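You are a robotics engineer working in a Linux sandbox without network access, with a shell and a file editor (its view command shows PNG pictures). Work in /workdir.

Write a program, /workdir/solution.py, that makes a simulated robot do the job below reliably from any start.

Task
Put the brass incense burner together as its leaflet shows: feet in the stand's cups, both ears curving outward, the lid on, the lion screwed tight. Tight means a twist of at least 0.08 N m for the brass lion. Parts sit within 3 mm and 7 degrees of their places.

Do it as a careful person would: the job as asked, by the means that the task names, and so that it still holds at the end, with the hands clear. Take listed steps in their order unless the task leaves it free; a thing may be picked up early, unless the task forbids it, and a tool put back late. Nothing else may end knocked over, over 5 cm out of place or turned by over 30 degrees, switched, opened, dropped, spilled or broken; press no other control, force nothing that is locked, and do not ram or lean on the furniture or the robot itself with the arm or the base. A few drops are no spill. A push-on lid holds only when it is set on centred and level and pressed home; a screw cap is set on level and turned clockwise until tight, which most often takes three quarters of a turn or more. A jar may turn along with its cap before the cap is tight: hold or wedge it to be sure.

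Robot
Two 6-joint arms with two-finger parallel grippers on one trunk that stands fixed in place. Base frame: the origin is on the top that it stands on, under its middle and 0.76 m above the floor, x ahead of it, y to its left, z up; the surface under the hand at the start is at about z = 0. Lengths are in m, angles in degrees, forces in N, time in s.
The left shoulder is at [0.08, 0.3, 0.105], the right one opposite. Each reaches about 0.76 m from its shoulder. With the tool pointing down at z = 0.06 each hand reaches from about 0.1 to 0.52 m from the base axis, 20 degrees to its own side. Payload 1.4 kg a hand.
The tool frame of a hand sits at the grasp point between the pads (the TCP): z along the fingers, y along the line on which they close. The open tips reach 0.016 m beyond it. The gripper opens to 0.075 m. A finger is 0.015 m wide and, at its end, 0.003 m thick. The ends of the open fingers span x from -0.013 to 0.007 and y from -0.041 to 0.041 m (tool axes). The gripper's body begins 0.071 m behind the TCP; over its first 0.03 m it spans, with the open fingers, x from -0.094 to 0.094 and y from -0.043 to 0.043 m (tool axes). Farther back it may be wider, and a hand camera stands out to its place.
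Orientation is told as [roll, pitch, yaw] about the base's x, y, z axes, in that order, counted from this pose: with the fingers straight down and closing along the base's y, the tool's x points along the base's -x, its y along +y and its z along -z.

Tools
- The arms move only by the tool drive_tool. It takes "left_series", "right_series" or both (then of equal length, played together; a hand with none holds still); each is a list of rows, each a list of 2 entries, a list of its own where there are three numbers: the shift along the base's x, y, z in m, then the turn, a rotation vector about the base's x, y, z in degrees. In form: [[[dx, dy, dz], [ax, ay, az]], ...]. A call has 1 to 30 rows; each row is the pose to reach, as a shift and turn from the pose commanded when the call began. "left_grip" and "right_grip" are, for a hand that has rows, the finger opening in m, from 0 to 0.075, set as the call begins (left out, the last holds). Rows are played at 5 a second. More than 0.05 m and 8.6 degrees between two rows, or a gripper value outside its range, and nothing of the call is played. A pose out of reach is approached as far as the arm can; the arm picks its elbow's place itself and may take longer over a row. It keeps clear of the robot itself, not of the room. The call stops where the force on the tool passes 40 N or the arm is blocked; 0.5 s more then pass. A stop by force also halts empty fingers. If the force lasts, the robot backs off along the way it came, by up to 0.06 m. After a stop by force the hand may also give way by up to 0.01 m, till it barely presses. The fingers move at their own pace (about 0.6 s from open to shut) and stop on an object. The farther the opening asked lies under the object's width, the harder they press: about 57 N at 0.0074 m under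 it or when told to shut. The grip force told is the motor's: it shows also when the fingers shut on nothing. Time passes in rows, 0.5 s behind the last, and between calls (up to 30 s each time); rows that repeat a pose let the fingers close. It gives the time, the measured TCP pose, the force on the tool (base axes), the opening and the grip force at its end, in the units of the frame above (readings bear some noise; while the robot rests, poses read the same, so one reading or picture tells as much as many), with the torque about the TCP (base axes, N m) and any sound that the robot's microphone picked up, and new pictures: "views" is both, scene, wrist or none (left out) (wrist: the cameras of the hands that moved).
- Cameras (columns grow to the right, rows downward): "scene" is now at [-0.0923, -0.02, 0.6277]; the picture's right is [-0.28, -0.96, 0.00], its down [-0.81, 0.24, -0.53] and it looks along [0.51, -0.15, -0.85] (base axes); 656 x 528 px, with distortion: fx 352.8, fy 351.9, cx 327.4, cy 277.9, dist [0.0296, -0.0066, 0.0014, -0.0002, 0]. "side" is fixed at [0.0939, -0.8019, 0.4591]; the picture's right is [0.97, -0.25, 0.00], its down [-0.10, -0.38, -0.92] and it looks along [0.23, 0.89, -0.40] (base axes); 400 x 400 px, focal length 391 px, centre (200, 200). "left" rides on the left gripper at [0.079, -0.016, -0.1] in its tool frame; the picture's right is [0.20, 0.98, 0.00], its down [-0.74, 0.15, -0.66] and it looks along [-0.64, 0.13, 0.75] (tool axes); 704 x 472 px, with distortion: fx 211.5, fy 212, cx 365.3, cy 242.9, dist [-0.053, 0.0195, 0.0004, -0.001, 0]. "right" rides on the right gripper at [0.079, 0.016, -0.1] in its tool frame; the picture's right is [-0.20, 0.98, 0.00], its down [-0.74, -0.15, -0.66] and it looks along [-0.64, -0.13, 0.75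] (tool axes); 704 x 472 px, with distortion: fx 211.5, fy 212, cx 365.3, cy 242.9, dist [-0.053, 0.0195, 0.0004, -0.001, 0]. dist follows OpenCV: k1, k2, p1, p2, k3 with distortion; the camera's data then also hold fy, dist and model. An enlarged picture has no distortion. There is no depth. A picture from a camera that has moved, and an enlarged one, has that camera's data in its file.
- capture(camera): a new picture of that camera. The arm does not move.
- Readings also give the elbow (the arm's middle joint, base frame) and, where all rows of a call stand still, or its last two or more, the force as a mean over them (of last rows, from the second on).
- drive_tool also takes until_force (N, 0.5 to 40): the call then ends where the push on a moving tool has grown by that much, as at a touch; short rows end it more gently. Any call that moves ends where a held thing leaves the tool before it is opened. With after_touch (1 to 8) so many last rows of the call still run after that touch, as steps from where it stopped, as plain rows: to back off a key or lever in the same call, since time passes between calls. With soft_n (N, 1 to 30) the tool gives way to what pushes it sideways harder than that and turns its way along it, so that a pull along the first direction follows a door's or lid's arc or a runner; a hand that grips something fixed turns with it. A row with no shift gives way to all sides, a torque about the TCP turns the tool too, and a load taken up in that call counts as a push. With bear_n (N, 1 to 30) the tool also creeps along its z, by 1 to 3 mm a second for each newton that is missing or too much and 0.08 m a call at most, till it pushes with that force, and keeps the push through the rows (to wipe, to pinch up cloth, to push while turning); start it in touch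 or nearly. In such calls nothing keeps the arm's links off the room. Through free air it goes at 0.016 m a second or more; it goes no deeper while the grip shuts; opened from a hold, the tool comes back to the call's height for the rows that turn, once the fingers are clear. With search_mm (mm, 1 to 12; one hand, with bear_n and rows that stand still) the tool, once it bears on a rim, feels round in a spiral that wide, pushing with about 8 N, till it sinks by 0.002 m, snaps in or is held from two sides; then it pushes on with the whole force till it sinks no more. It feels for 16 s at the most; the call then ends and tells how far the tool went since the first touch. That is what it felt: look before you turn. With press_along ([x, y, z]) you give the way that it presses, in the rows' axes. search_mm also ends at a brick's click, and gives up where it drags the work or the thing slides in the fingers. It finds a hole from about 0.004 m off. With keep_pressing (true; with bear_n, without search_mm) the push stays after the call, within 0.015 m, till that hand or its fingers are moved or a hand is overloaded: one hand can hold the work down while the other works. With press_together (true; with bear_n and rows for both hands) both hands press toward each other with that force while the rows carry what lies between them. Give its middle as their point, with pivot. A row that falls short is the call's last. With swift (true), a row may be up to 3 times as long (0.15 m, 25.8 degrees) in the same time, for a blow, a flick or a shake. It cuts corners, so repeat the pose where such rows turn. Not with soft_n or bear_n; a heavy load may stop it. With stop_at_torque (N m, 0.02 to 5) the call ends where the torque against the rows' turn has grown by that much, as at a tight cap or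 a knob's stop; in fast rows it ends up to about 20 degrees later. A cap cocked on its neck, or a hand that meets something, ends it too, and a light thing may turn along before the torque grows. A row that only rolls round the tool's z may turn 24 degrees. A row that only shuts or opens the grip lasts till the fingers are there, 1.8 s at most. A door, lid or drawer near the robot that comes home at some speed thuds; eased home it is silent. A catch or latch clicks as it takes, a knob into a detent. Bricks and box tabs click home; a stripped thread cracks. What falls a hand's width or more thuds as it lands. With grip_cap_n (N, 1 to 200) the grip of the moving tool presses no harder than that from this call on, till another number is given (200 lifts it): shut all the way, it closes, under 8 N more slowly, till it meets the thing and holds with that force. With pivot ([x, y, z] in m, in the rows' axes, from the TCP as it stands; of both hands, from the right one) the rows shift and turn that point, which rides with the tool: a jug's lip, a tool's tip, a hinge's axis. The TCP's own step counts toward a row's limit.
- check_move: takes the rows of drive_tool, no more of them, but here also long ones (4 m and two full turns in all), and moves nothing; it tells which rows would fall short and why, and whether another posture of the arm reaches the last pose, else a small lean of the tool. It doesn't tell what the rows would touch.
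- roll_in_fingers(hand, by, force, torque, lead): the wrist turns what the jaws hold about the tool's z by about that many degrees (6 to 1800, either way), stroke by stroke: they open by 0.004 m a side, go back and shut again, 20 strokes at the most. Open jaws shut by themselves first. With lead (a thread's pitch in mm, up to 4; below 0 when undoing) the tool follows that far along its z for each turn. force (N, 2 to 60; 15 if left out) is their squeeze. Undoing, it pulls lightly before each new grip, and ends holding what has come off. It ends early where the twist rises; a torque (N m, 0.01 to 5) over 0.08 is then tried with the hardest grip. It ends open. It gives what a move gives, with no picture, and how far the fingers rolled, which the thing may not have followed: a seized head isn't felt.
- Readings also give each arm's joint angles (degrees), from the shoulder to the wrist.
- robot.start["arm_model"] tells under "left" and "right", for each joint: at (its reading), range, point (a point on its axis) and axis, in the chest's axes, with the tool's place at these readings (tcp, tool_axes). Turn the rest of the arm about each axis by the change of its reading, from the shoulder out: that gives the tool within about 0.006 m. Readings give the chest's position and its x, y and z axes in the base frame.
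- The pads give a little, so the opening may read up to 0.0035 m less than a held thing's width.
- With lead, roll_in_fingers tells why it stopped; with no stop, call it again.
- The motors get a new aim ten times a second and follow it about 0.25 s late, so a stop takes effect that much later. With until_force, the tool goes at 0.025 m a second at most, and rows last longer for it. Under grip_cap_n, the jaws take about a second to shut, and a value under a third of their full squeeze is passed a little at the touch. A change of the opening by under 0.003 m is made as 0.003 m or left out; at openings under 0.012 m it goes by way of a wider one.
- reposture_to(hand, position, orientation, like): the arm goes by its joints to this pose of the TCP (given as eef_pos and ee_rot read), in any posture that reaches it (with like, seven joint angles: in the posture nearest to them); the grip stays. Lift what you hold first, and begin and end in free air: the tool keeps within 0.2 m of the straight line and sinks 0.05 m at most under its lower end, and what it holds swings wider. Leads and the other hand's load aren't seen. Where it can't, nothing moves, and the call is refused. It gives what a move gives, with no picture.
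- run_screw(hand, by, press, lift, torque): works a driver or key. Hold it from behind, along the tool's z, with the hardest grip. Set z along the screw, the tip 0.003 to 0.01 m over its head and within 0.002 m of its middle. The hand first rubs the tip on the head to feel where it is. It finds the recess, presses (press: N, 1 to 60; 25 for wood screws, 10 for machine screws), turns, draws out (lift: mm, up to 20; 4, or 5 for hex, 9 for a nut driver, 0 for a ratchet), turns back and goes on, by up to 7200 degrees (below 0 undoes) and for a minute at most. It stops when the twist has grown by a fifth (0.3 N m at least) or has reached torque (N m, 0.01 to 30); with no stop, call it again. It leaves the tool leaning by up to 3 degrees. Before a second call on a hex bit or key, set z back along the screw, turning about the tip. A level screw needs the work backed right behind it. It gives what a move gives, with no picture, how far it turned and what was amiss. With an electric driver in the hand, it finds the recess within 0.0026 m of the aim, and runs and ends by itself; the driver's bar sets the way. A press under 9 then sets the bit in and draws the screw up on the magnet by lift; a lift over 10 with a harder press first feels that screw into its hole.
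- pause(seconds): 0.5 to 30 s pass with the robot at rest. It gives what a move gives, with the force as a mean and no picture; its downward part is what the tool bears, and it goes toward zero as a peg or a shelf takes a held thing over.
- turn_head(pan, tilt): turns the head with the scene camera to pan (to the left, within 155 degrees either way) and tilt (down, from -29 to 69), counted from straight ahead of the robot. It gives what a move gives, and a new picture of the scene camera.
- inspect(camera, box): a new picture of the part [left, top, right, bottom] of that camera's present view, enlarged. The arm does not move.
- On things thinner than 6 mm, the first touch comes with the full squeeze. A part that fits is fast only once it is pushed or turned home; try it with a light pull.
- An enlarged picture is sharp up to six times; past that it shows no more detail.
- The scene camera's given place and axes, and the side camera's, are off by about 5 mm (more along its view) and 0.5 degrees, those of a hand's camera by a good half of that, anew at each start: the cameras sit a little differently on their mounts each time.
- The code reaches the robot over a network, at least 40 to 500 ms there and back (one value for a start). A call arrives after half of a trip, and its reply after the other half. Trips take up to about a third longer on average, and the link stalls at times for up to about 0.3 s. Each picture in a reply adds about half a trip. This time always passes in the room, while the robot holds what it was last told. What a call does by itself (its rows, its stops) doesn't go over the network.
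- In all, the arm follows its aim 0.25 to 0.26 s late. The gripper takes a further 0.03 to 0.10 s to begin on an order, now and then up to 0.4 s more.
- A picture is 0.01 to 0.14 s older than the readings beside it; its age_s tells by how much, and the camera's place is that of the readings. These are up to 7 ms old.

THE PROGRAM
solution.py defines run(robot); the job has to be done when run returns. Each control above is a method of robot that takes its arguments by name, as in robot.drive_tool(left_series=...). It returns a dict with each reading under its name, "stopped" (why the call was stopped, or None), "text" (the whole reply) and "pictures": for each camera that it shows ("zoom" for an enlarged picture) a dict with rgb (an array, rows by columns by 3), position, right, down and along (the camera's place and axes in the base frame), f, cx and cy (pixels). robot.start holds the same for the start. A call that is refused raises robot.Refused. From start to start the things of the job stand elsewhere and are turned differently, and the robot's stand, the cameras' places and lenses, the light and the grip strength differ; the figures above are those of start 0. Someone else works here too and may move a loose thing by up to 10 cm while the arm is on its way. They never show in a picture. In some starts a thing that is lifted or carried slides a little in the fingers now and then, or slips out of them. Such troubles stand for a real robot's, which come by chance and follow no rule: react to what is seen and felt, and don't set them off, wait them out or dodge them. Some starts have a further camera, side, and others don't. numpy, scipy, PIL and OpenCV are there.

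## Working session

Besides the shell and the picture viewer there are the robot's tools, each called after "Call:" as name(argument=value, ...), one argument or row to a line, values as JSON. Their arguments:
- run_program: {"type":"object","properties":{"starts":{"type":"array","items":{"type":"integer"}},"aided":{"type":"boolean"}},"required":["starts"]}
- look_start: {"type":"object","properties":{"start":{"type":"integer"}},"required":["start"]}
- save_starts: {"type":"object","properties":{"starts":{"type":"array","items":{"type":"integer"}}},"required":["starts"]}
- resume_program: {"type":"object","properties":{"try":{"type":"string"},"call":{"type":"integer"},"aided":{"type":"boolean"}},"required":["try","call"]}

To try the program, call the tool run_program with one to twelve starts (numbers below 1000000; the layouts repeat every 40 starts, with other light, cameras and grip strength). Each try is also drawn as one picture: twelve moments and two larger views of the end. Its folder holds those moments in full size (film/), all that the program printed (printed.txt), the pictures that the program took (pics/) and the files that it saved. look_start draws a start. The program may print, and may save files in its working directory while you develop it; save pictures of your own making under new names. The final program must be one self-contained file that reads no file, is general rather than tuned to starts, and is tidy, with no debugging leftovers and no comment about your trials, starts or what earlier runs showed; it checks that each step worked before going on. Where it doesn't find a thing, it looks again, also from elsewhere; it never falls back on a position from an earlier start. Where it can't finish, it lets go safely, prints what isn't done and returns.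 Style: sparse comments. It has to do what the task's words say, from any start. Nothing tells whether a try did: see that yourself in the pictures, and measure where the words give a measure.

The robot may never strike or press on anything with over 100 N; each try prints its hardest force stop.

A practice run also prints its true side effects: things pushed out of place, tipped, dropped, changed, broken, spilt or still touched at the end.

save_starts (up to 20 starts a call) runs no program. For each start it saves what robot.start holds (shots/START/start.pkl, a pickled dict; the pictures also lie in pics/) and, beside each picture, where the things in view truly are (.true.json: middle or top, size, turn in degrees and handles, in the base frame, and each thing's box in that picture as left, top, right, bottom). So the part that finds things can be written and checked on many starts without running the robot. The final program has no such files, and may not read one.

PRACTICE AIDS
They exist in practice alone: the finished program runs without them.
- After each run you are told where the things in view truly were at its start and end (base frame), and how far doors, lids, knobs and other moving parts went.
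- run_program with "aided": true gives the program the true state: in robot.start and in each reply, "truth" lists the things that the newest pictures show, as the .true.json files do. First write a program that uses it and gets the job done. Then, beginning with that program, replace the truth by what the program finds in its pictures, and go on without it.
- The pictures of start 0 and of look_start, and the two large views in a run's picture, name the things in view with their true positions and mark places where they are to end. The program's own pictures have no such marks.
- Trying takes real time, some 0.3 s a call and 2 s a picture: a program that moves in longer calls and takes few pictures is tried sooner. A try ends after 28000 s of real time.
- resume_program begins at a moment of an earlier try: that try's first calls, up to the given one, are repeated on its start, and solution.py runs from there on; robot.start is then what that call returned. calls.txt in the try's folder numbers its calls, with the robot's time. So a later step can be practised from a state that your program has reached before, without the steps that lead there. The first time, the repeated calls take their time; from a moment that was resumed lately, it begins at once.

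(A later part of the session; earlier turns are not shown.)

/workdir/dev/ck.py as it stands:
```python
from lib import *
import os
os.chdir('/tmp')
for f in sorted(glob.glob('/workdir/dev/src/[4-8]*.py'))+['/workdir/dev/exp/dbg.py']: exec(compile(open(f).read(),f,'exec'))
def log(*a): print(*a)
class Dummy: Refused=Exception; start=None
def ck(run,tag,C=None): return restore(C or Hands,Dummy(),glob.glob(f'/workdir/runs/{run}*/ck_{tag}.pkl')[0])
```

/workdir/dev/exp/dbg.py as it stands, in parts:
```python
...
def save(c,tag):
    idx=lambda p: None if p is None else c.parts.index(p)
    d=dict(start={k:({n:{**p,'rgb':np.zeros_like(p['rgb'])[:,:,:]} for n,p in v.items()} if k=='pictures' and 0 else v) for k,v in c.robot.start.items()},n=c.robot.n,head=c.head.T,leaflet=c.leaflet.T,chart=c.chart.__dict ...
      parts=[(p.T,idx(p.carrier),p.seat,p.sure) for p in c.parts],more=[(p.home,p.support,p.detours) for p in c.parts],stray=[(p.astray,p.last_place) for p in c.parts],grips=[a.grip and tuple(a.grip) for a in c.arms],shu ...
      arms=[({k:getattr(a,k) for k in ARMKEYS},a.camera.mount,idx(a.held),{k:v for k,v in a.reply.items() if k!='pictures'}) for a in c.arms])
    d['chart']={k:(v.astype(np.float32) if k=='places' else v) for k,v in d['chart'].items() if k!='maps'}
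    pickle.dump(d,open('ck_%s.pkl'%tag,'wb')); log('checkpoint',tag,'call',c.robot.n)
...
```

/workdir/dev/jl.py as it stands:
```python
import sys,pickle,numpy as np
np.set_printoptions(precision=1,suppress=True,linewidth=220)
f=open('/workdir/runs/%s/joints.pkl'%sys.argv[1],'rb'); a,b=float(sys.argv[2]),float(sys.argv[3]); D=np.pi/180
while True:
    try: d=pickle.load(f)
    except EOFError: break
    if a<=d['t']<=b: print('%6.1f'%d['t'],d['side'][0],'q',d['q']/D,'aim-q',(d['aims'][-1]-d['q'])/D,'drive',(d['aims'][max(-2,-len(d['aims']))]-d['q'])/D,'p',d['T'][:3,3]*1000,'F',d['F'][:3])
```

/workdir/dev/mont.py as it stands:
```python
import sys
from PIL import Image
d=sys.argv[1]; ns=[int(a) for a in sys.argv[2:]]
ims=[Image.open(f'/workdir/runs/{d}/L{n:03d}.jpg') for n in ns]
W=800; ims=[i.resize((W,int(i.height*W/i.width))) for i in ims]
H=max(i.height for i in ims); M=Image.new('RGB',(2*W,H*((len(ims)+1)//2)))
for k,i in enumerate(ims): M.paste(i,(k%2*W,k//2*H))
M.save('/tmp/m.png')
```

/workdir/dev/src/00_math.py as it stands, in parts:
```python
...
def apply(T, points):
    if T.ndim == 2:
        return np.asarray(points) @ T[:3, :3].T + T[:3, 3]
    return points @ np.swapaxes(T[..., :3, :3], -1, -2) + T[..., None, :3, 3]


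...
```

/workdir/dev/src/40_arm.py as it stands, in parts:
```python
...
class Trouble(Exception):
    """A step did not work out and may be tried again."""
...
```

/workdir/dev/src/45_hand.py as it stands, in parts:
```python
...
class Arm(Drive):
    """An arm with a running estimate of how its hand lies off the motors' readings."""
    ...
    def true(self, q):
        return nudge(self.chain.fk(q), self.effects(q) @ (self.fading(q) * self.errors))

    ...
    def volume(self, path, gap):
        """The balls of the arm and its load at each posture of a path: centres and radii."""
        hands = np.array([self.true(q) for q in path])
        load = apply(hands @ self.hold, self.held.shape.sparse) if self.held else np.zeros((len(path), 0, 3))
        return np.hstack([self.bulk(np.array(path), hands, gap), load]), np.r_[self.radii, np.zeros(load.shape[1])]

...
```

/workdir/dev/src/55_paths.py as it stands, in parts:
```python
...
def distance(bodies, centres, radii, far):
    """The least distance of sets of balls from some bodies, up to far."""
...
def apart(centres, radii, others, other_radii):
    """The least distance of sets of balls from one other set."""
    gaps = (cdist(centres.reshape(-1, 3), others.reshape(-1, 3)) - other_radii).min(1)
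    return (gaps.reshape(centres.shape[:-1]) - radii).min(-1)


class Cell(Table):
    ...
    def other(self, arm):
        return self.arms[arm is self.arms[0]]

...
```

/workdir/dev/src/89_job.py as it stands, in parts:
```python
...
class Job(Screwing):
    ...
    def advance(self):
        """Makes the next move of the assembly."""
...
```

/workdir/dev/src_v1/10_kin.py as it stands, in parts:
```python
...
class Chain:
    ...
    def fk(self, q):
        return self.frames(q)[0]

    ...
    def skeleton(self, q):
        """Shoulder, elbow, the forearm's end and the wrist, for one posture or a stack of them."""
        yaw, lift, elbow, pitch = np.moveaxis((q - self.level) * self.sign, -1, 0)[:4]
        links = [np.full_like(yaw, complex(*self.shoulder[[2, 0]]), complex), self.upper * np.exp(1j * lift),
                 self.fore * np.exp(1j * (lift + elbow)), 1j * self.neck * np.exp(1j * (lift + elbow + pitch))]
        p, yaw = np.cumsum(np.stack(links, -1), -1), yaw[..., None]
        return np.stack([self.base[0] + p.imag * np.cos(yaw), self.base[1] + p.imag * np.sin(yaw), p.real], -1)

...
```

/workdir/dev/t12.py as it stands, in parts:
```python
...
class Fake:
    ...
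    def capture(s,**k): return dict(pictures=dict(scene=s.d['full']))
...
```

```bash
cd /workdir/runs/034_start13 && awk '$1>=255 && $1<=545' log.txt | grep -v overview | cut -c1-200 | grep -v ' look ' ; cd /workdir/dev; python3 jl.py 034_start13 315 345
```

```text
 264    carried gap 10.4
 292    shut right 28.8 51.5
 292   grasp ear gap 28.8 of 30.0
 304 checkpoint 04 call 159
 304 MOVE ear 0.9 r w30 z58 t-85>100 0s
 304 seat right
 316    carried gap 28.8
 330   align [-0.2  0.  -0.2 -0.1  0.1  0.2]
 343 TROUBLE a pose is out of reach @ slide<lower<g<seat<g
 343 withdraw
 362    carried gap 28.8
 362 checkpoint 05 call 190
 362 MOVE ear 1.5 r w30 z58 t23>100 0s
 362 seat right
 377    carried gap 28.8
 387   align [-0.6  0.3  1.3  0.4  0.1 -0.3]
 397 TROUBLE a pose is out of reach @ slide<lower<g<seat<g
 397 withdraw
 416    carried gap 28.8
 416 checkpoint 06 call 215
 416 MOVE ear 2.4 r w30 z58 t23>100 0s
 416 seat right
 431    carried gap 28.8
 471   align [ 0.6  0.6  0.  -0.1 -0.1 -0.2]
 479 TROUBLE a pose is out of reach @ slide<lower<g<seat<g
 479 withdraw
 498    carried gap 28.8
 498 checkpoint 07 call 262
 498 MOVE ear 4.6 r w30 z58 t22>100 0s
 498 seat right
 513    carried gap 28.8
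 522   align [ 0.2 -0.6  0.1 -0.1 -0.1 -0.1]
 531 TROUBLE a pose is out of reach @ slide<lower<g<seat<g
 531 withdraw
 316.3 r q [ 21.4  -8.9 156.6 -73.   36.5  15. ] aim-q [-0.1 -0.2 -0.6 -1.2 -0.2  0.2] drive [ 0.3  0.8  0.7 -2.3  0.3  0.1] p [315.9 -48.9 193.3] F [-0.1  0.7 -2.4]
 319.2 r q [ 21.5  -4.2 158.2 -78.5  36.7  14.8] aim-q [-0.1 -0.4 -0.7 -0.6  0.3  0.1] drive [ 0.   0.5  0.5 -1.6  0.8 -0.7] p [317.4 -48.4 174.1] F [-0.9 -0.7 -3.9]
 320.9 r q [ 21.4  -4.  158.1 -80.4  37.   15.6] aim-q [-0.  -0.4 -0.4  0.1  0.4 -0.4] drive [-0.  -0.4 -0.4 -0.8  1.   0.4] p [318.1 -48.4 179.5] F [-1.9  0.4  0. ]
 322.6 r q [ 21.5  -4.  158.2 -78.9  37.   15.2] aim-q [-0.1 -0.2 -0.5 -1.1  0.2 -0. ] drive [-0.1 -0.2 -0.5 -0.4  0.2 -0.7] p [318.1 -48.2 175. ] F [-0.5  0.1 -3.2]
 324.3 r q [ 21.6  -4.  158.2 -78.9  37.   14.8] aim-q [-0.1 -0.2 -0.4 -1.3  0.2  0.2] drive [-0.1 -0.2 -0.4 -1.9  0.2 -0.5] p [318.2 -47.9 175.2] F [-0.4  0.4 -0.9]
 326.0 r q [ 21.5  -4.4 158.1 -78.9  37.1  14.7] aim-q [ 0.  -0.5 -0.4 -0.4  0.5  0.1] drive [ 0.  -1.3 -0.4  0.3  1.2  0.1] p [318.4 -48.4 177.3] F [ 0.  -0.8 -2.1]
 328.7 r q [ 21.2  -3.  157.4 -79.   37.   15.5] aim-q [-0.1 -0.4 -0.4 -0.7 -0.   0. ] drive [-0.5  0.5 -1.5 -1.5 -0.7  0.6] p [322.6 -48.1 174.4] F [-0.3 -0.2 -2.8]
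 330.4 r q [ 21.2  -3.1 157.3 -78.6  36.5  15.7] aim-q [ 0.  -0.3 -0.3 -1.1  0.3 -0.2] drive [ 0.  -0.3 -0.3 -1.1 -0.5 -0.2] p [321.9 -47.9 173.9] F [-0.4 -0.9 -1.2]
 333.2 r q [ 21.2  -2.1 157.9 -80.   36.7  15.6] aim-q [-0.   0.1 -0.3 -1.7  0.2  0.1] drive [ 0.4  1.   0.8 -2.5  1.   0.6] p [321.5 -48.3 169.1] F [ 1.4  0.7 -2.5]
 335.2 r q [ 21.3  -0.5 158.5 -82.3  37.   15.6] aim-q [-0.1 -0.3 -0.6 -0.9 -0.1  0. ] drive [ 0.3  0.6  0.5 -1.7 -0.2  0.6] p [321.4 -48.3 164.1] F [-0.6 -0.4 -3.2]
 337.3 r q [ 21.3   0.3 158.9 -83.4  36.9  15.5] aim-q [-0.1  0.  -0.6 -1.4  0.   0.2] drive [-0.5  0.9  0.5 -2.2 -0.7  0.6] p [320.8 -48.3 160.7] F [ 0.5 -1.2 -1.9]
 339.4 r q [ 21.2   1.6 159.  -85.   36.6  15.6] aim-q [ 0.  -0.  -0.4 -1.4  0.3  0.1] drive [-0.4  0.8  0.7 -2.2 -0.5  0.7] p [321.1 -48.3 157.4] F [-0.7 -0.7 -0.2]
 341.3 r q [ 21.3   2.7 159.4 -86.4  36.8  15.5] aim-q [-0.1  0.2 -0.5 -1.5  0.1  0.1] drive [ 0.4  1.   0.6 -2.3  0.8  0.6] p [320.7 -48.3 153.7] F [-0.4 -0.9 -1.6]
 343.0 r q [ 21.2   2.7 159.4 -86.5  36.7  15.6] aim-q [-0.   0.4 -0.4 -1.9  0.3  0.1] drive [-0.1  1.3 -0.5 -2.7 -0.5  0.7] p [320.7 -48.4 153.8] F [-1.1 -0.8  0.7]
 344.5 l q [-50.5 -30.8 100.4  74.7  89.3   0.1] aim-q [-0.   0.1 -0.3 -0.  -0.2 -0.2] drive [-0.   0.1 -0.3 -0.  -0.2 -0.2] p [187.6 451.4 252.9] F [-0.4  0.2 -1.9]
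```

```bash
cd /workdir/runs/034_start5 && awk '$1>=540 && $1<=760' log.txt | cut -c1-330 ; cd /workdir/dev; python3 jl.py 034_start5 570 612
```

```text
 546  look 42 r ok x1 lid:0.65/0.75 stand:-1.00/0.70 bowl:0.66/0.60 ear:0.84/0.87 ear:0.90/0.91 hand [-0.2  0.2  0.8  0.1  0.   0.1] subj [-2.  -2.4 -0.   0.2] 0.4s
 546   sit lid True [-0.2 -0.2  0.2  0.1 -0.  -0. ]
 554 overview 0.4s stand [314.8  66.2  17.3] d[ -0.  -0. -10.] bowl [314.8  66.1  79. ] d[ -0.  -0. -10.] lid [314.6  65.9 149.9] d[ -0.  -0. -10.] block [460.7 -52.5  13.9] d[  0.   0. -10.] ear [303.5  -5.5 129. ] d[  0.   0. -10.] ear [326.  137.5 130.1] d[  0.  -0. -10.] lion [ 188.9 -259.7   10.5] d[-9.  3.  1.]
 554 checkpoint 07 call 251
 554 MOVE lion 1.3 l w23 z4 t45>-52 1s
 571  look 43 l ok x1 lion:0.65/0.27 hand [-0.2  0.7 -3.2  0.5  0.1 -0. ] subj [ 0.  -0.1  0.4  0.4] 0.2s
 575  look 44 l ok x1 lion:0.63/-1.00 hand [ 0.8  0.1  0.3 -0.  -0.1  0.1] subj [-1.8 -0.4 -0.3 -0. ] 0.1s
 586    shut left 0.0 2.1
 586 TROUBLE the fingers missed the lion @ grasp<g<pick<advance<g
 586 withdraw
 608 TROUBLE the left arm did not get there @ travel<g<park<withdraw<g
 608 withdraw
 620 overview 0.4s stand [314.8  66.2  17.3] d[ -0.  -0. -10.] bowl [314.8  66.1  79. ] d[ -0.  -0. -10.] lid [314.7  65.9 149.9] d[ -0.  -0. -10.] block [460.7 -52.5  13.9] d[  0.   0. -10.] ear [303.5  -5.5 128.9] d[  0.   0. -10.] ear [326.  137.5 130.1] d[  0.  -0. -10.] lion [ 188.9 -259.3   10.6] d[-10.   3.   1.]
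 620 checkpoint 08 call 280
 620 MOVE lion 2.4 l w23 z4 t44>-52 2s
 640  look 45 l ok x1 lion:0.61/0.48 hand [-0.   0.3 -1.   0.2 -0.   0. ] subj [ 0.3 -0.2  0.4  0.6] 0.2s
 644  look 46 l ok x1 lion:0.60/-1.00 hand [ 0.7  0.2  0.1  0.  -0.1  0.1] subj [-1.6 -0.6 -0.1 -0.3] 0.1s
 655    shut left 0.0 7.0
 655 TROUBLE the fingers missed the lion @ grasp<g<pick<advance<g
 655 withdraw
 677 TROUBLE the left arm did not get there @ travel<g<park<withdraw<g
 677 withdraw
 689 overview 0.5s stand [314.8  66.2  17.3] d[ -0.  -0. -10.] bowl [314.8  66.1  79. ] d[ -0.  -0. -10.] lid [314.7  65.9 149.9] d[ -0.  -0. -10.] block [460.7 -52.5  13.9] d[  0.   0. -10.] ear [303.5  -5.4 128.8] d[  0.   0. -10.] ear [326.  137.5 130.1] d[  0.  -0. -10.] lion [ 188.6 -256.8   11.7] d[-9.  3.  1.]
 689 checkpoint 09 call 310
 689 MOVE lion 3.0 r w23 z4 t-16>84 3s
 704  look 47 r ok x2 lion:0.72/0.57 hand [ 0.5  1.5 -1.   0.5 -0.1 -0.1] subj [ 9.1  1.2  0.6 15.3] 0.4s
 709  look 48 r ok x1 lion:0.76/0.51 hand [-0.9 -0.2 -0.2 -0.   0.2  0.1] subj [ 0.2  0.2 -0.1  0.5] 0.2s
 721    shut right 23.8 24.4
 721   grasp lion gap 23.8 of 23.0
 725  look 49 r ok x1 lion:0.75/0.60 hand [ 0.4  0.2  0.1  0.  -0.1 -0. ] subj [ 2.1  0.8 39.1  1.8] hold [ 0.2 -0.4  1.2 -3.1  5.  -1.5] 0.2s
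 725 seat right
 749    carried gap 23.1
 749  look 50 r ok x1 lid:0.63/0.70 stand:-1.00/-1.00 bowl:-1.00/0.57 ear:0.85/-1.00 ear:0.75/0.91 lion:0.66/0.45 hand [ 0.8 -1.1  2.6  0.4 -0.2 -0.3] subj [-0.2  0.  -0.6 -0. ] hold [-0.2 -0.1  0.  -0.9  0.1 -0.1] 0.6s
 757  look 51 r ok x1 lid:0.64/0.69 stand:-1.00/0.49 bowl:0.52/0.60 ear:0.72/-1.00 ear:0.58/0.90 lion:0.60/0.54 hand [ 0.4 -1.   0.6  0.1 -0.1 -0.2] subj [ 0.3 -0.  -0.2 -0.1] hold [-0.1  0.1  0.2 -0.3 -0.   0.2] 0.5s
 757   align [ 0.1 -0.5  0.9  0.4  0.1  0.1]
 570.8 l q [ 76.6  36.5  77.   18.6  80.4 -10.2] aim-q [-0.4 -1.1  0.4 -0.5 -0.2 -0.4] drive [ 0.2 -1.9  1.1 -1.3  0.5  0.2] p [ 174.1 -263.3   81.7] F [-0.2 -0.6 -0.9]
 574.9 l q [ 76.8  39.7  76.   14.1  81.1 -10. ] aim-q [-0.1  0.5 -0.5  0.  -0.2  0. ] drive [ 0.4  1.6 -1.3 -0.8  0.5  0.5] p [ 177.4 -280.    68.6] F [-0.3  2.6  0.2]
 578.6 l q [77.1 42.8 74.5 12.7 81.3 -9.9] aim-q [ 0.2  2.  -1.4 -0.4  0.1  0.2] drive [ 0.7  3.3 -2.4 -1.2  0.7  0.7] p [ 176.5 -289.5   53.2] F [-0.1  6.4 -0.1]
 579.7 l q [77.1 42.7 74.6 12.5 81.2 -9.8] aim-q [-0.   2.3 -0.7 -2.  -1.   0.3] drive [-0.   4.  -0.7 -2.8 -1.7  0.9] p [ 176.4 -289.6   53.4] F [0.1 5.7 0. ]
 580.8 l q [77.1 42.8 74.5 12.5 81.2 -9.9] aim-q [-0.   2.8 -0.5 -2.8 -1.2  0.5] drive [-0.   4.6 -0.5 -4.  -2.1  1.2] p [ 176.3 -289.8   53.4] F [-1.9  5.4  0.7]
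 581.9 l q [77.1 42.8 74.4 12.6 81.2 -9.9] aim-q [-0.   3.4 -0.5 -3.3 -1.5  0.7] drive [-0.   5.2 -0.5 -4.9 -2.6  1.4] p [ 176.2 -289.9   53.5] F [-0.5  6.3 -0.2]
 583.0 l q [77.2 42.8 74.4 12.6 81.2 -9.9] aim-q [-0.   4.  -0.5 -3.9 -1.8  0.8] drive [-0.   5.8 -0.5 -5.9 -3.1  1.6] p [ 176.1 -290.    53.5] F [-1.5  5.  -0.7]
 586.4 l q [77.4 42.8 73.7 11.3 81.7 -9.5] aim-q [-0.3  4.   0.2 -2.7 -2.3  0.5] drive [-0.3  4.   0.2 -2.7 -2.3  0.5] p [ 175.9 -297.5   62.2] F [0.9 1.8 1. ]
 588.0 l q [77.4 42.8 73.2 11.2 82.1 -9.6] aim-q [ 0.   3.  -0.2 -2.7 -1.7  0.6] drive [ 0.   3.  -0.2 -2.7 -1.7  0.6] p [ 178.  -299.1   65.6] F [-0.5  4.6 -1.9]
 589.8 l q [77.5 42.7 73.3 11.2 82.5 -9.6] aim-q [-0.1  3.  -0.2 -2.6 -2.1  0.6] drive [-0.1  3.  -0.2 -2.6 -2.1  0.6] p [ 178.  -299.2   65.7] F [-0.5  1.7 -0.9]
 593.8 l q [ 77.2  33.8  76.2  18.6  82.6 -10.1] aim-q [-0.5  2.   1.3 -5.  -1.9  0.6] drive [-1.1  0.3  2.5 -2.7 -3.3 -0.3] p [ 174.7 -266.9  113.6] F [-0.9  1.6 -1.6]
 607.0 l q [-48.6 -23.5  92.9  77.2  92.    1.3] aim-q [-1.4 -3.7  7.  -5.4 -3.3 -0.7] drive [-2.  -5.4  8.2 -3.4 -2.2 -0.1] p [200.8 467.1 264.5] F [-0.4 -0.4 -3.5]
 609.8 l q [-48.8 -21.5  93.1  74.8  91.2   1.4] aim-q [-0.3  0.8 -0.6 -0.6 -0.4  0.3] drive [-0.3  0.8 -0.6 -0.6 -0.4  0.3] p [211.7 477.3 260.2] F [ 1.  -2.1 -0.6]
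 611.0 l q [-48.9 -21.5  93.1  74.8  91.2   1.4] aim-q [-0.3  0.8 -0.6 -0.6 -0.4  0.3] drive [-0.3  0.8 -0.6 -0.6 -0.4  0.3] p [211.7 477.4 260.2] F [ 0.5 -1.7 -0.1]
```

```bash
cd /workdir/dev && cat > t50.py <<'E'
from ck import *
c=ck('034_start5','07',Job); a=c.arms[0]
for q in ([76.6,36.5,77.,18.6,80.4,-10.2],[76.8,39.7,76.,14.1,81.1,-10.],[77.1,42.8,74.5,12.6,81.2,-9.9]):
    q=np.radians(q); cen,rad=a.volume([q],0.056); o=c.other(a)
    print(a.chain.skeleton(q)*1000)
    print('fix',[distance([f],cen,rad,0.1)*1000 for f in c.fixtures],'table',(cen[...,2]-rad).min()*1000,'other',apart(cen,rad,*o.volume([o.q],o.gap))*1000)
    print(a.true(q)[:3,3]*1000,a.chain.fk(q)[:3,3]*1000, apply(a.true(q),[0.083,-0.016,-0.106])*1000)
E
OMP_NUM_THREADS=1 python3 t50.py; python3 mont.py 034_start5 43 44 45 46; ls /workdir/runs/034_start5/film
```

```text
[[  64.6  280.6  104.9]
 [ 101.   127.8  317.1]
 [ 158.6 -114.   274.5]
 [ 171.4 -167.5  224.9]]
fix [array([31.7]), array([100.]), array([36.4])] table 47.32530503888997 other [88.6]
[ 185.1 -245.    63. ] [ 173.6 -263.2   81.9] [ 170.5 -111.6   82. ]
[[  64.6  280.5  104.9]
 [ 103.1  116.4  308. ]
 [ 159.4 -123.9  255.9]
 [ 172.4 -179.3  208.5]]
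fix [array([30.2]), array([100.]), array([24.3])] table 33.77221587533237 other [88.6]
[ 189.2 -262.3   49.6] [ 177.5 -280.2   69.3] [ 173.4 -128.3   63.4]
[[  64.5  280.5  104.9]
 [ 104.5  105.7  298.6]
 [ 159.3 -133.4  239.6]
 [ 171.9 -188.7  192.1]]
fix [array([29.1]), array([100.]), array([14.3])] table 17.165023347582345 other [89.7]
[ 188.6 -271.3   33. ] [ 176.6 -289.4   52.7] [ 173.1 -137.3   47. ]
00_0s.png
01_39s.png
02_94s.png
03_141s.png
04_217s.png
05_303s.png
06_385s.png
07_534s.png
08_753s.png
09_1000s.png
10_1116s.png
11_1281s.png
```

View /tmp/m.png

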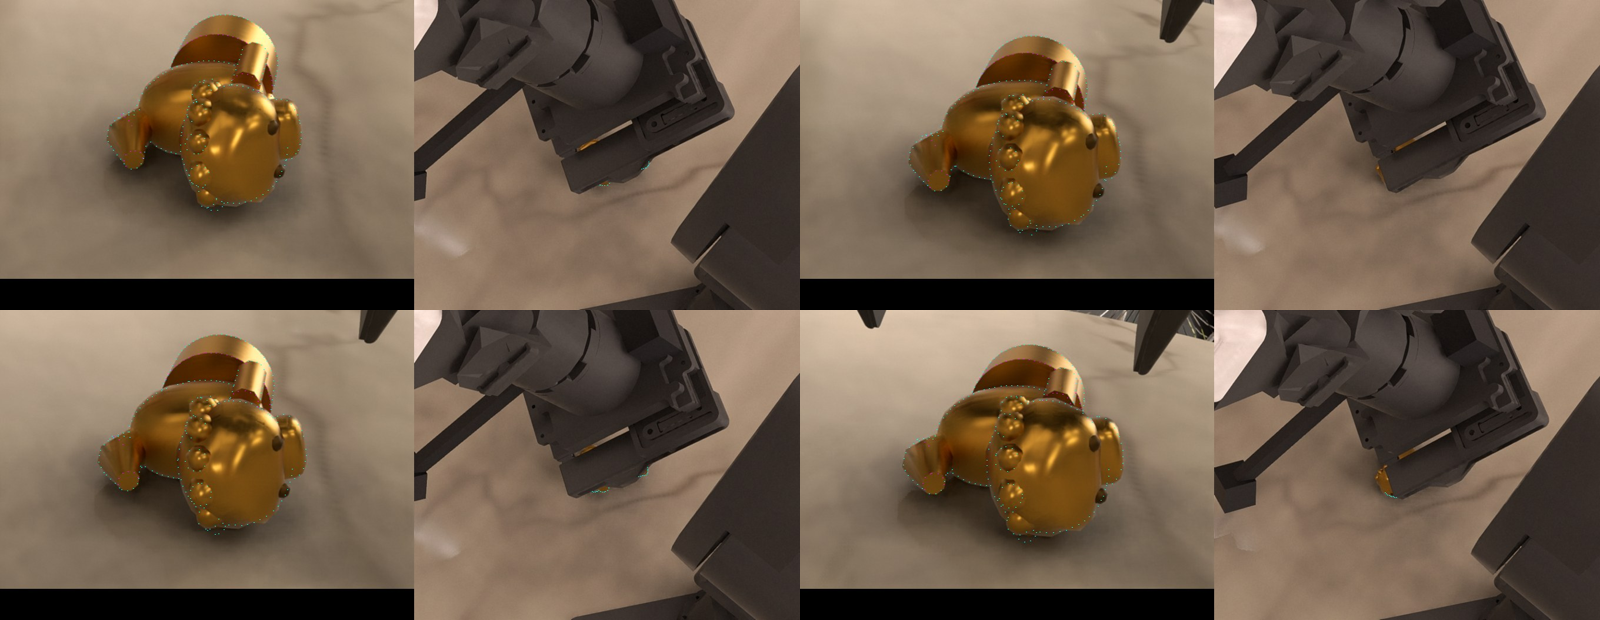

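```bash
cd /workdir/dev && cat mke.sh; ls exp; cat > exp/e50.py <<'E'
def again(job):
    f=open('texts.txt','w'); real=job.robot.r
    class Spy:
        start=real.start; Refused=real.Refused
        def __getattr__(s,k):
            def call(**kw):
                if k=='drive_tool':
                    ck=real.check_move(**{a:b for a,b in kw.items() if 'series' in a}); print('CHECK',ck['text'][:600],file=f)
                r=getattr(real,k)(**kw)
                if k=='drive_tool': print('DRIVE',r['text'][:300].replace('\n',' | '),file=f,flush=True)
                return r
            return call
    job.robot.r=Spy()
    sg=Arm.set_grip
    def set_grip(a,g,**k):
        if g==0:
            for cam in ('scene','left','right','side'):
                with contextlib.suppress(Exception): real.capture(camera=cam)
            raise Trouble('stop')
        sg(a,g,**k)
    Arm.set_grip=set_grip
    with contextlib.suppress(Trouble): job.advance()
E
./mke.sh e50 "RESUME='/workdir/runs/034_start5/ck_07.pkl'"
```

```text
#!/bin/bash
cd /workdir/dev; cat src/[0-8]*.py exp/dbg.py exp/full.py exp/$1.py > ../solution.py; shift
for a in "$@"; do echo "$a" >> ../solution.py; done
base.py
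dbg.py
e1.py
e10.py
e11.py
e12.py
e13.py
e14.py
e2.py
e3.py
e4.py
e5.py
e6.py
e7.py
e8.py
e9.py
full.py
```

Call:
resume_program(
  try="034_start5",
  call=251,
  aided=true,
)

```text
start 5: the program ran to its end; ended at 591 s after 24 calls; force stops 0; side effects: none; picture: runs/035_start5/film.png
truly, at the start (base frame, m): burner stand middle [0.318, 0.063, 0.017], turned -39.0 degrees; burner bowl middle [0.389, -0.155, 0.052], turned -40.0 degrees; burner lid middle [0.201, 0.117, 0.025], turned 44.0 degrees; burner ear middle [0.197, -0.071, 0.012], turned -40.0 degrees; burner ear middle [0.501, -0.064, 0.053], turned 56.0 degrees; brass lion middle [0.274, -0.042, 0.01], turned 74.0 degrees; burner leaflet middle [0.528, 0.188, 0.133], turned -46.0 degrees; wooden ear block middle [0.463, -0.057, 0.014], turned -34.0 degrees; sweets box leaflet middle [0.637, 0.397, 0.133], turned 135.0 degrees; dining chair middle [0.526, -0.242, -0.342], turned -132.0 degrees
truly, at the end (base frame, m): burner stand middle [0.318, 0.063, 0.017], turned -39.0 degrees; burner bowl middle [0.318, 0.063, 0.078], turned 81.0 degrees; burner lid middle [0.318, 0.063, 0.148], turned 34.0 degrees; burner ear middle [0.306, -0.008, 0.128], turned -99.0 degrees; burner ear middle [0.329, 0.135, 0.128], turned 81.0 degrees; brass lion middle [0.193, -0.262, 0.01], turned 21.0 degrees; wooden ear block middle [0.463, -0.057, 0.014], turned -34.0 degrees; fish sauce bottle middle [-0.12, -0.092, 0.134], turned 155.0 degrees; fish sauce bottle cap middle [-0.12, -0.092, 0.264], turned 155.0 degrees
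```

```bash
cd /workdir/runs/035_start5 && cut -c1-420 texts.txt | tail -22; ls pics | grep png | tail -5; python3 - <<'E'
from PIL import Image
import glob
fs=sorted(glob.glob('pics/*_scene.png'))[-1:]+sorted(glob.glob('pics/*_right.png'))[-1:]+sorted(glob.glob('pics/*_left.png'))[-1:]+sorted(glob.glob('pics/*_side.png'))[-1:]
print(fs)
M=Image.new('RGB',(1420,1060))
for k,f in enumerate(fs): M.paste(Image.open(f),(k%2*710,k//2*530))
M.save('/tmp/m.png')
E
```

```text
CHECK every row is in reach
DRIVE t: 566.7 | left_eef_pos: [0.3774, -0.0792, 0.2596] | left_ee_rot: [0.9, -46.5, -60.1] | left_ft_force: [-3.9, 2.5, -3.9] | left_torque: [0.08, 0.06, 0.05] | left_finger_gap: 0.0561 | left_grasp_force: 0.0 | left_joint angles: [48.2, 23.4, 0.0, 54.6, 56.0, 82.3, -8.2] | left_elbow: [0.1431, 0.2069, 0.3472] | right_eef
CHECK every row is in reach
DRIVE t: 573.1 | left_eef_pos: [0.1748, -0.2632, 0.0811] | left_ee_rot: [2.1, -48.6, -92.0] | left_ft_force: [0.2, -2.6, -1.0] | left_torque: [0.06, -0.03, 0.04] | left_finger_gap: 0.0561 | left_grasp_force: 0.0 | left_joint angles: [76.5, 36.6, 0.0, 77.0, 18.5, 80.5, -10.3] | left_elbow: [0.1012, 0.127, 0.3169] | right_ee
CHECK every row is in reach
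DRIVE t: 577.6 | left_eef_pos: [0.1768, -0.28, 0.0685] | left_ee_rot: [2.9, -50.7, -92.4] | left_ft_force: [-0.6, 3.0, -0.5] | left_torque: [-0.05, 0.01, 0.03] | left_finger_gap: 0.0561 | left_grasp_force: 0.1 | left_joint angles: [76.7, 39.8, 0.0, 76.1, 14.0, 80.8, -10.0] | left_elbow: [0.1029, 0.1161, 0.308] | right_eef_
CHECK left hand would fall short: row 7, 8, 9, 10, 11 (row 7: the arm would meet the other arm; short by 0.006 m and 0.0 degrees; another posture of the arm reaches the last pose)
DRIVE t: 581.9 | left_eef_pos: [0.1753, -0.2894, 0.0533] | left_ee_rot: [2.8, -50.6, -92.2] | left_ft_force: [-1.3, 6.0, -0.7] | left_torque: [0.05, 0.02, -0.06] | left_finger_gap: 0.0561 | left_grasp_force: 0.1 | left_joint angles: [77.2, 42.7, 0.0, 74.7, 12.5, 81.2, -9.5] | left_elbow: [0.1041, 0.106, 0.299] | left hand 
CHECK left hand would fall short: row 1, 2, 3, 4, 5 (row 1: the arm would meet the other arm; short by 0.018 m and 1.0 degrees; no clear posture reaches the last pose from here; it does with the tool turned by [0.0, 9.0, -12.0] degrees about the base axes)
DRIVE t: 583.4 | left_eef_pos: [0.1751, -0.2896, 0.0534] | left_ee_rot: [2.8, -50.7, -92.2] | left_ft_force: [-1.1, 6.2, -0.2] | left_torque: [0.06, -0.01, -0.04] | left_finger_gap: 0.0561 | left_grasp_force: 0.1 | left_joint angles: [77.2, 42.7, 0.0, 74.6, 12.5, 81.2, -9.5] | left_elbow: [0.1041, 0.106, 0.299] | left hand
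CHECK left hand would fall short: row 1, 2, 3, 4, 5 (row 1: the arm would meet the other arm; short by 0.019 m and 1.0 degrees; no clear posture reaches the last pose from here; it does with the tool turned by [0.0, 9.0, -12.0] degrees about the base axes)
DRIVE t: 585.0 | left_eef_pos: [0.175, -0.2898, 0.0535] | left_ee_rot: [2.8, -50.7, -92.2] | left_ft_force: [-1.9, 6.8, 0.6] | left_torque: [0.07, 0.02, -0.07] | left_finger_gap: 0.0561 | left_grasp_force: 0.1 | left_joint angles: [77.2, 42.7, 0.0, 74.6, 12.5, 81.2, -9.5] | left_elbow: [0.1041, 0.106, 0.299] | left hand ou
CHECK left hand would fall short: row 1, 2, 3, 4, 5 (row 1: the arm would meet the other arm; short by 0.018 m and 1.0 degrees; no clear posture reaches the last pose from here; it does with the tool turned by [0.0, 9.0, -12.0] degrees about the base axes)
DRIVE t: 586.5 | left_eef_pos: [0.1749, -0.2899, 0.0535] | left_ee_rot: [2.8, -50.7, -92.2] | left_ft_force: [-0.8, 5.5, -1.0] | left_torque: [0.08, -0.04, -0.03] | left_finger_gap: 0.0561 | left_grasp_force: 0.1 | left_joint angles: [77.2, 42.7, 0.0, 74.6, 12.5, 81.2, -9.5] | left_elbow: [0.1041, 0.106, 0.299] | left hand
CHECK left hand would fall short: row 1, 2, 3, 4, 5 (row 1: the arm would meet the other arm; short by 0.017 m and 1.0 degrees; no clear posture reaches the last pose from here; it does with the tool turned by [0.0, 9.0, -12.0] degrees about the base axes)
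DRIVE t: 588.0 | left_eef_pos: [0.1748, -0.29, 0.0534] | left_ee_rot: [2.8, -50.7, -92.2] | left_ft_force: [-1.4, 6.0, -0.1] | left_torque: [0.07, 0.0, -0.05] | left_finger_gap: 0.0561 | left_grasp_force: 0.0 | left_joint angles: [77.3, 42.7, 0.0, 74.5, 12.5, 81.2, -9.5] | left_elbow: [0.1041, 0.106, 0.299] | left hand out
300_zoom.png
311_scene.png
312_left.png
313_right.png
314_side.png
['pics/311_scene.png', 'pics/313_right.png', 'pics/312_left.png', 'pics/314_side.png']
```

View /tmp/m.png

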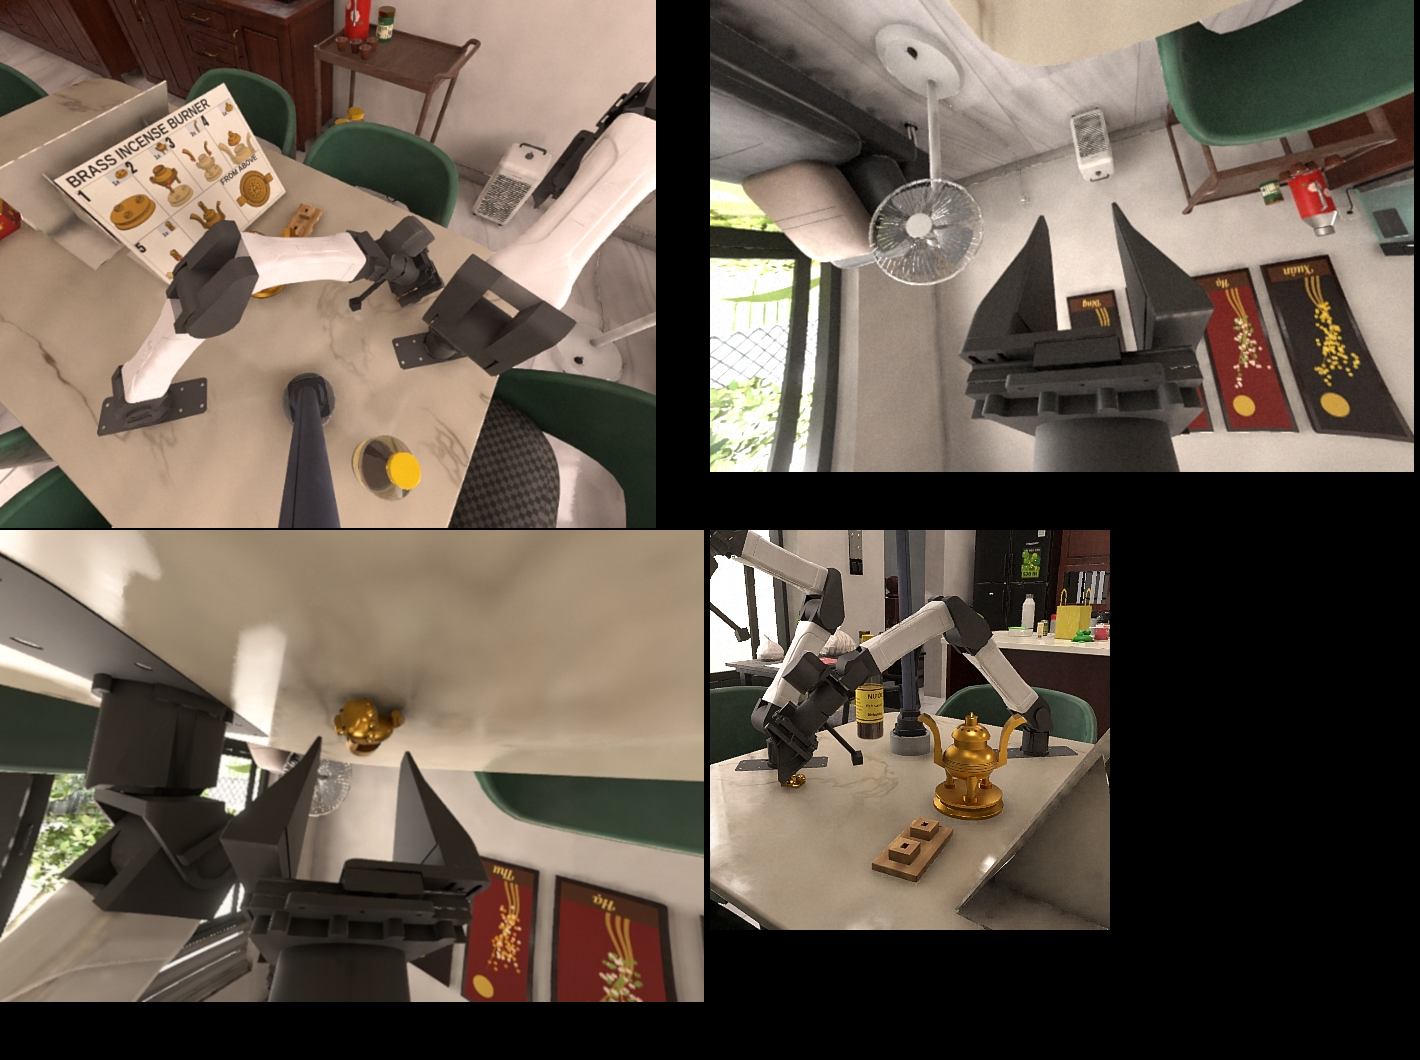

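```bash
cd /workdir/dev && sed -i "s/r\['text'\]\[:300\]/r['text'][250:]/; s/print('DRIVE',/print('DRIVE',[k for k in r if 'left_' not in k and 'right_' not in k],/" exp/e50.py && ./mke.sh e50 "RESUME='/workdir/runs/034_start5/ck_07.pkl'"
```

```text
(no output)
```

Call:
resume_program(
  try="034_start5",
  call=251,
  aided=true,
)

```text
start 5: the program ran to its end; ended at 592 s after 24 calls; force stops 0; side effects: none; picture: runs/036_start5/film.png
truly, at the start (base frame, m): burner stand middle [0.318, 0.063, 0.017], turned -39.0 degrees; burner bowl middle [0.389, -0.155, 0.052], turned -40.0 degrees; burner lid middle [0.201, 0.117, 0.025], turned 44.0 degrees; burner ear middle [0.197, -0.071, 0.012], turned -40.0 degrees; burner ear middle [0.501, -0.064, 0.053], turned 56.0 degrees; brass lion middle [0.274, -0.042, 0.01], turned 74.0 degrees; burner leaflet middle [0.528, 0.188, 0.133], turned -46.0 degrees; wooden ear block middle [0.463, -0.057, 0.014], turned -34.0 degrees; sweets box leaflet middle [0.637, 0.397, 0.133], turned 135.0 degrees; dining chair middle [0.526, -0.242, -0.342], turned -132.0 degrees
truly, at the end (base frame, m): burner stand middle [0.318, 0.063, 0.017], turned -39.0 degrees; burner bowl middle [0.318, 0.063, 0.078], turned 81.0 degrees; burner lid middle [0.318, 0.063, 0.148], turned 34.0 degrees; burner ear middle [0.306, -0.008, 0.128], turned -99.0 degrees; burner ear middle [0.329, 0.135, 0.128], turned 81.0 degrees; brass lion middle [0.193, -0.262, 0.01], turned 21.0 degrees; wooden ear block middle [0.463, -0.057, 0.014], turned -34.0 degrees; fish sauce bottle middle [-0.12, -0.092, 0.134], turned 155.0 degrees; fish sauce bottle cap middle [-0.12, -0.092, 0.264], turned 155.0 degrees
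```

```bash
cd /workdir/runs/036_start5 && grep DRIVE texts.txt | sed -n '4,7p' | cut -c1-1200
```

```text
DRIVE ['stopped', 'text', 't', 'left hand out of reach, approached as far as the arm can', "left joints allow a turn about the tool's z of", 'chest position', 'chest axes', 'head pan, tilt', 'truth', 'pictures'] 9.7] | left_elbow: [0.1038, 0.1052, 0.2992] | left hand out of reach, approached as far as the arm can: row 7 (row 7: the arm would meet the other arm; short by 0.005 m and 0.0 degrees) | right_eef_pos: [0.1868, -0.4551, 0.2543] | right_ee_rot: [-0.5, -36.5, -50.3] | right_ft_force: [-1.1, -0.4, 0.6] | right_torque: [-0.05, -0.02, -0.04] | right_finger_gap: 0.0439 | right_grasp_force: 0.1 | right_joint angles: [-50.3, -30.9, 0.0, 100.4, 74.0, 90.5, 0.0] | right_elbow: [-0.014, -0.2109, 0.3321] | left joints allow a turn about the tool's z of: [0.0, -130.0] | chest position: [-0.0, -0.0, 0.1049] | chest axes: [[1.0, 0.0, 0.0], [0.0, 1.0, 0.0], [0.0, 0.0, 1.0]] | head pan, tilt: [-11.4, 59.0]
DRIVE ['stopped', 'text', 't', 'left hand out of reach, approached as far as the arm can', "left joints allow a turn about the tool's z of", 'chest position', 'chest axes', 'head pan, tilt', 'truth', 'pictures'] -9.7] | left_elbow: [0.1038, 0.1052, 0.2992] | left hand out of reach, approached as far as the arm can: row 1 (row 1: the arm would meet the other arm; short by 0.018 m and 1.0 degrees) | right_eef_pos: [0.1868, -0.4551, 0.2542] | right_ee_rot: [-0.5, -36.5, -50.3] | right_ft_force: [-1.0, 0.7, -0.1] | right_torque: [0.02, 0.01, 0.0] | right_finger_gap: 0.0439 | right_grasp_force: 0.0 | right_joint angles: [-50.3, -30.9, 0.0, 100.4, 74.0, 90.5, 0.0] | right_elbow: [-0.014, -0.2109, 0.3321] | left joints allow a turn about the tool's z of: [0.0, -130.0] | chest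 position: [-0.0, -0.0, 0.1049] | chest axes: [[1.0, 0.0, 0.0], [0.0, 1.0, 0.0], [0.0, 0.0, 1.0]] | head pan, tilt: [-11.4, 59.0]
DRIVE ['stopped', 'text', 't', 'left hand out of reach, approached as far as the arm can', "left joints allow a turn about the tool's z of", 'chest position', 'chest axes', 'head pan, tilt', 'truth', 'pictures'] ] | left_elbow: [0.1038, 0.1052, 0.2992] | left hand out of reach, approached as far as the arm can: row 1 (row 1: the arm would meet the other arm; short by 0.019 m and 1.0 degrees) | right_eef_pos: [0.1868, -0.455, 0.2542] | right_ee_rot: [-0.5, -36.5, -50.3] | right_ft_force: [-1.4, 0.4, 0.4] | right_torque: [-0.04, 0.03, -0.04] | right_finger_gap: 0.0439 | right_grasp_force: 0.0 | right_joint angles: [-50.3, -30.9, 0.0, 100.4, 74.0, 90.5, 0.0] | right_elbow: [-0.014, -0.2109, 0.3321] | left joints allow a turn about the tool's z of: [0.0, -130.0] | chest position: [-0.0, -0.0, 0.1049] | chest axes: [[1.0, 0.0, 0.0], [0.0, 1.0, 0.0], [0.0, 0.0, 1.0]] | head pan, tilt: [-11.4, 59.0]
DRIVE ['stopped', 'text', 't', 'left hand out of reach, approached as far as the arm can', "left joints allow a turn about the tool's z of", 'chest position', 'chest axes', 'head pan, tilt', 'truth', 'pictures'] 9.7] | left_elbow: [0.1039, 0.1051, 0.2979] | left hand out of reach, approached as far as the arm can: row 1 (row 1: the arm would meet the other arm; short by 0.019 m and 1.0 degrees) | right_eef_pos: [0.1868, -0.455, 0.2542] | right_ee_rot: [-0.5, -36.4, -50.3] | right_ft_force: [-0.9, -0.7, 0.4] | right_torque: [-0.01, 0.03, -0.03] | right_finger_gap: 0.0439 | right_grasp_force: 0.0 | right_joint angles: [-50.3, -30.9, 0.0, 100.4, 74.0, 90.5, 0.0] | right_elbow: [-0.014, -0.2109, 0.3321] | left joints allow a turn about the tool's z of: [0.0,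 -130.0] | chest position: [-0.0, -0.0, 0.1049] | chest axes: [[1.0, 0.0, 0.0], [0.0, 1.0, 0.0], [0.0, 0.0, 1.0]] | head pan, tilt: [-11.4, 59.0]
```

```bash
cd /workdir/runs/034_start12 && awk '$1>=318 && $1<=450' log.txt | cut -c1-250 ; cd /workdir/dev; python3 jl.py 034_start12 352 376; python3 mont.py 034_start12 28 29 30 31
```

```text
 324  look 27 l ok x1 ear:0.90/0.84 hand [ 0.3 -0.1 -0.4  0.1 -0.1  0. ] subj [ 3.2 -0.  -3.7  0.6] hold [ 0.4  0.1  0.6 -0.1  0.1  0.1] 0.2s
 324 checkpoint 04 call 158
 324 MOVE ear 1.2 l w30 z57 t73>-36 0s
 324 seat left
 335    carried gap 29.0
 335  look 28 l ok x1 bowl:0.63/0.60 stand:0.59/0.69 ear:-1.00/0.85 ear:0.89/0.68 hand [-0.1 -0.4  0.6  0.8  0.3  0.3] subj [-0.6  0.   0.6 -0. ] hold [ 0.   0.1 -0.  -0.1  0.  -0. ] 0.5s
 346  look 29 l ok x1 bowl:0.56/0.56 stand:0.65/0.69 ear:-1.00/0.87 ear:0.86/0.73 hand [-0.5 -0.3  0.  -0.   0.1 -0.2] subj [ 0.   0.1 -0.1  0.1] hold [ 0.  -0.1  0.   0.2  0.   0. ] 0.5s
 346   align [-0.6 -0.3  0.7 -0.3  0.2 -0.4]
 372 find_load left
 372 TROUBLE the bowl is not where it was expected @ look<look<watch<lower<g
 372  look 30 l FAIL x30 bowl:0.21/0.18 stand:0.34/0.69 ear:-1.00/0.23 ear:0.82/0.75 hand [0. 0. 0. 0. 0. 0.] subj [0. 0. 0. 0.] hold [-0.3 -0.3 -0.4  0.4 -0.5  0.1] 2.2s
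 372 withdraw
 397    carried gap 29.0
 397 overview 0.5s stand [302.1  72.7  17.3] d[  0.  -0. -10.] bowl [302.   72.9  78.9] d[ -0.   0. -10.] lid [232.  231.8  24.9] d[  0.   0. -10.] block [469.6  14.9  13.9] d[ -0.   0. -10.] ear [319.9 143.2 129.8] d[  0.  -0. -10.] ear [281.2 223.8
 397 checkpoint 05 call 192
 397 MOVE ear 1.8 l w30 z57 t21>-36 0s
 397 seat left
 414    carried gap 29.0
 414  look 31 l ok x1 bowl:0.59/0.60 stand:0.60/0.69 ear:-1.00/0.86 ear:0.89/0.69 hand [-0.2  0.  -0.2 -0.   0.1 -0.1] subj [-0.5  0.1  0.5  0. ] hold [-0.   0.5 -0.  -0.4 -0.1 -0.3] 0.5s
 425  look 32 l ok x1 bowl:0.59/0.57 stand:0.60/0.70 ear:-1.00/0.88 ear:0.89/0.73 hand [-0.2  0.  -0.1  0.1  0.   0. ] subj [ 0.1  0.1 -0.3  0. ] hold [ 0.1 -0.1  0.1  0.1  0.1  0.1] 0.3s
 433  look 33 l ok x1 bowl:0.60/0.57 stand:0.63/0.71 ear:-1.00/0.88 ear:0.88/0.73 hand [ 0.8  0.6  0.5 -0.1 -0.   0.1] subj [-0.   0.   0.6 -0. ] hold [ 0.1 -0.  -0.2  0.1 -0.  -0. ] 0.5s
 433   align [-0.   0.2  1.2 -0.3  0.2 -0.2]
 354.3 l q [ 33.1   2.2 102.9  58.9  54.2 110.8] aim-q [-0.1  0.3 -0.1  0.6  0.3 -0.3] drive [ 0.4  1.2  0.8 -0.1  0.8  0.2] p [280.2   0.3 189.2] F [-2.2  0.4  1.5]
 357.4 l q [ 33.2   2.3 103.1  58.7  53.9 110.4] aim-q [-0.2  0.3  0.6 -0.1  0.5  0.2] drive [ 0.   1.2  1.5  0.6  1.1 -0.3] p [279.2  -0.5 189. ] F [0.7 0.  4. ]
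 360.8 l q [ 33.    2.4 103.8  57.2  52.9 110.4] aim-q [0.  0.2 0.7 0.5 1.5 0.2] drive [-0.5  1.1  1.6 -0.2  2.1  0.6] p [280.5  -2.3 188. ] F [1.5 0.5 3.2]
 364.3 l q [ 33.    2.4 104.2  56.5  52.5 110.4] aim-q [0.  0.2 0.5 0.9 1.9 0.2] drive [0.6 1.2 1.4 1.6 2.5 0.7] p [280.7  -3.  187.4] F [ 0.3 -1.3  2.6]
 367.9 l q [ 33.1   2.4 104.2  56.5  52.5 110.3] aim-q [-0.   0.2  0.9  0.5  1.9  0.3] drive [0.5 1.2 1.8 1.1 2.5 0.7] p [280.3  -3.3 187.3] F [ 0.5 -1.1  2.5]
 371.8 l q [ 33.    2.3 104.9  55.3  52.2 110.6] aim-q [0.  0.3 0.7 1.2 2.2 0. ] drive [0.5 1.3 1.6 1.9 2.8 0.5] p [281.3  -4.2 185.9] F [ 1.  -1.   4.2]
```

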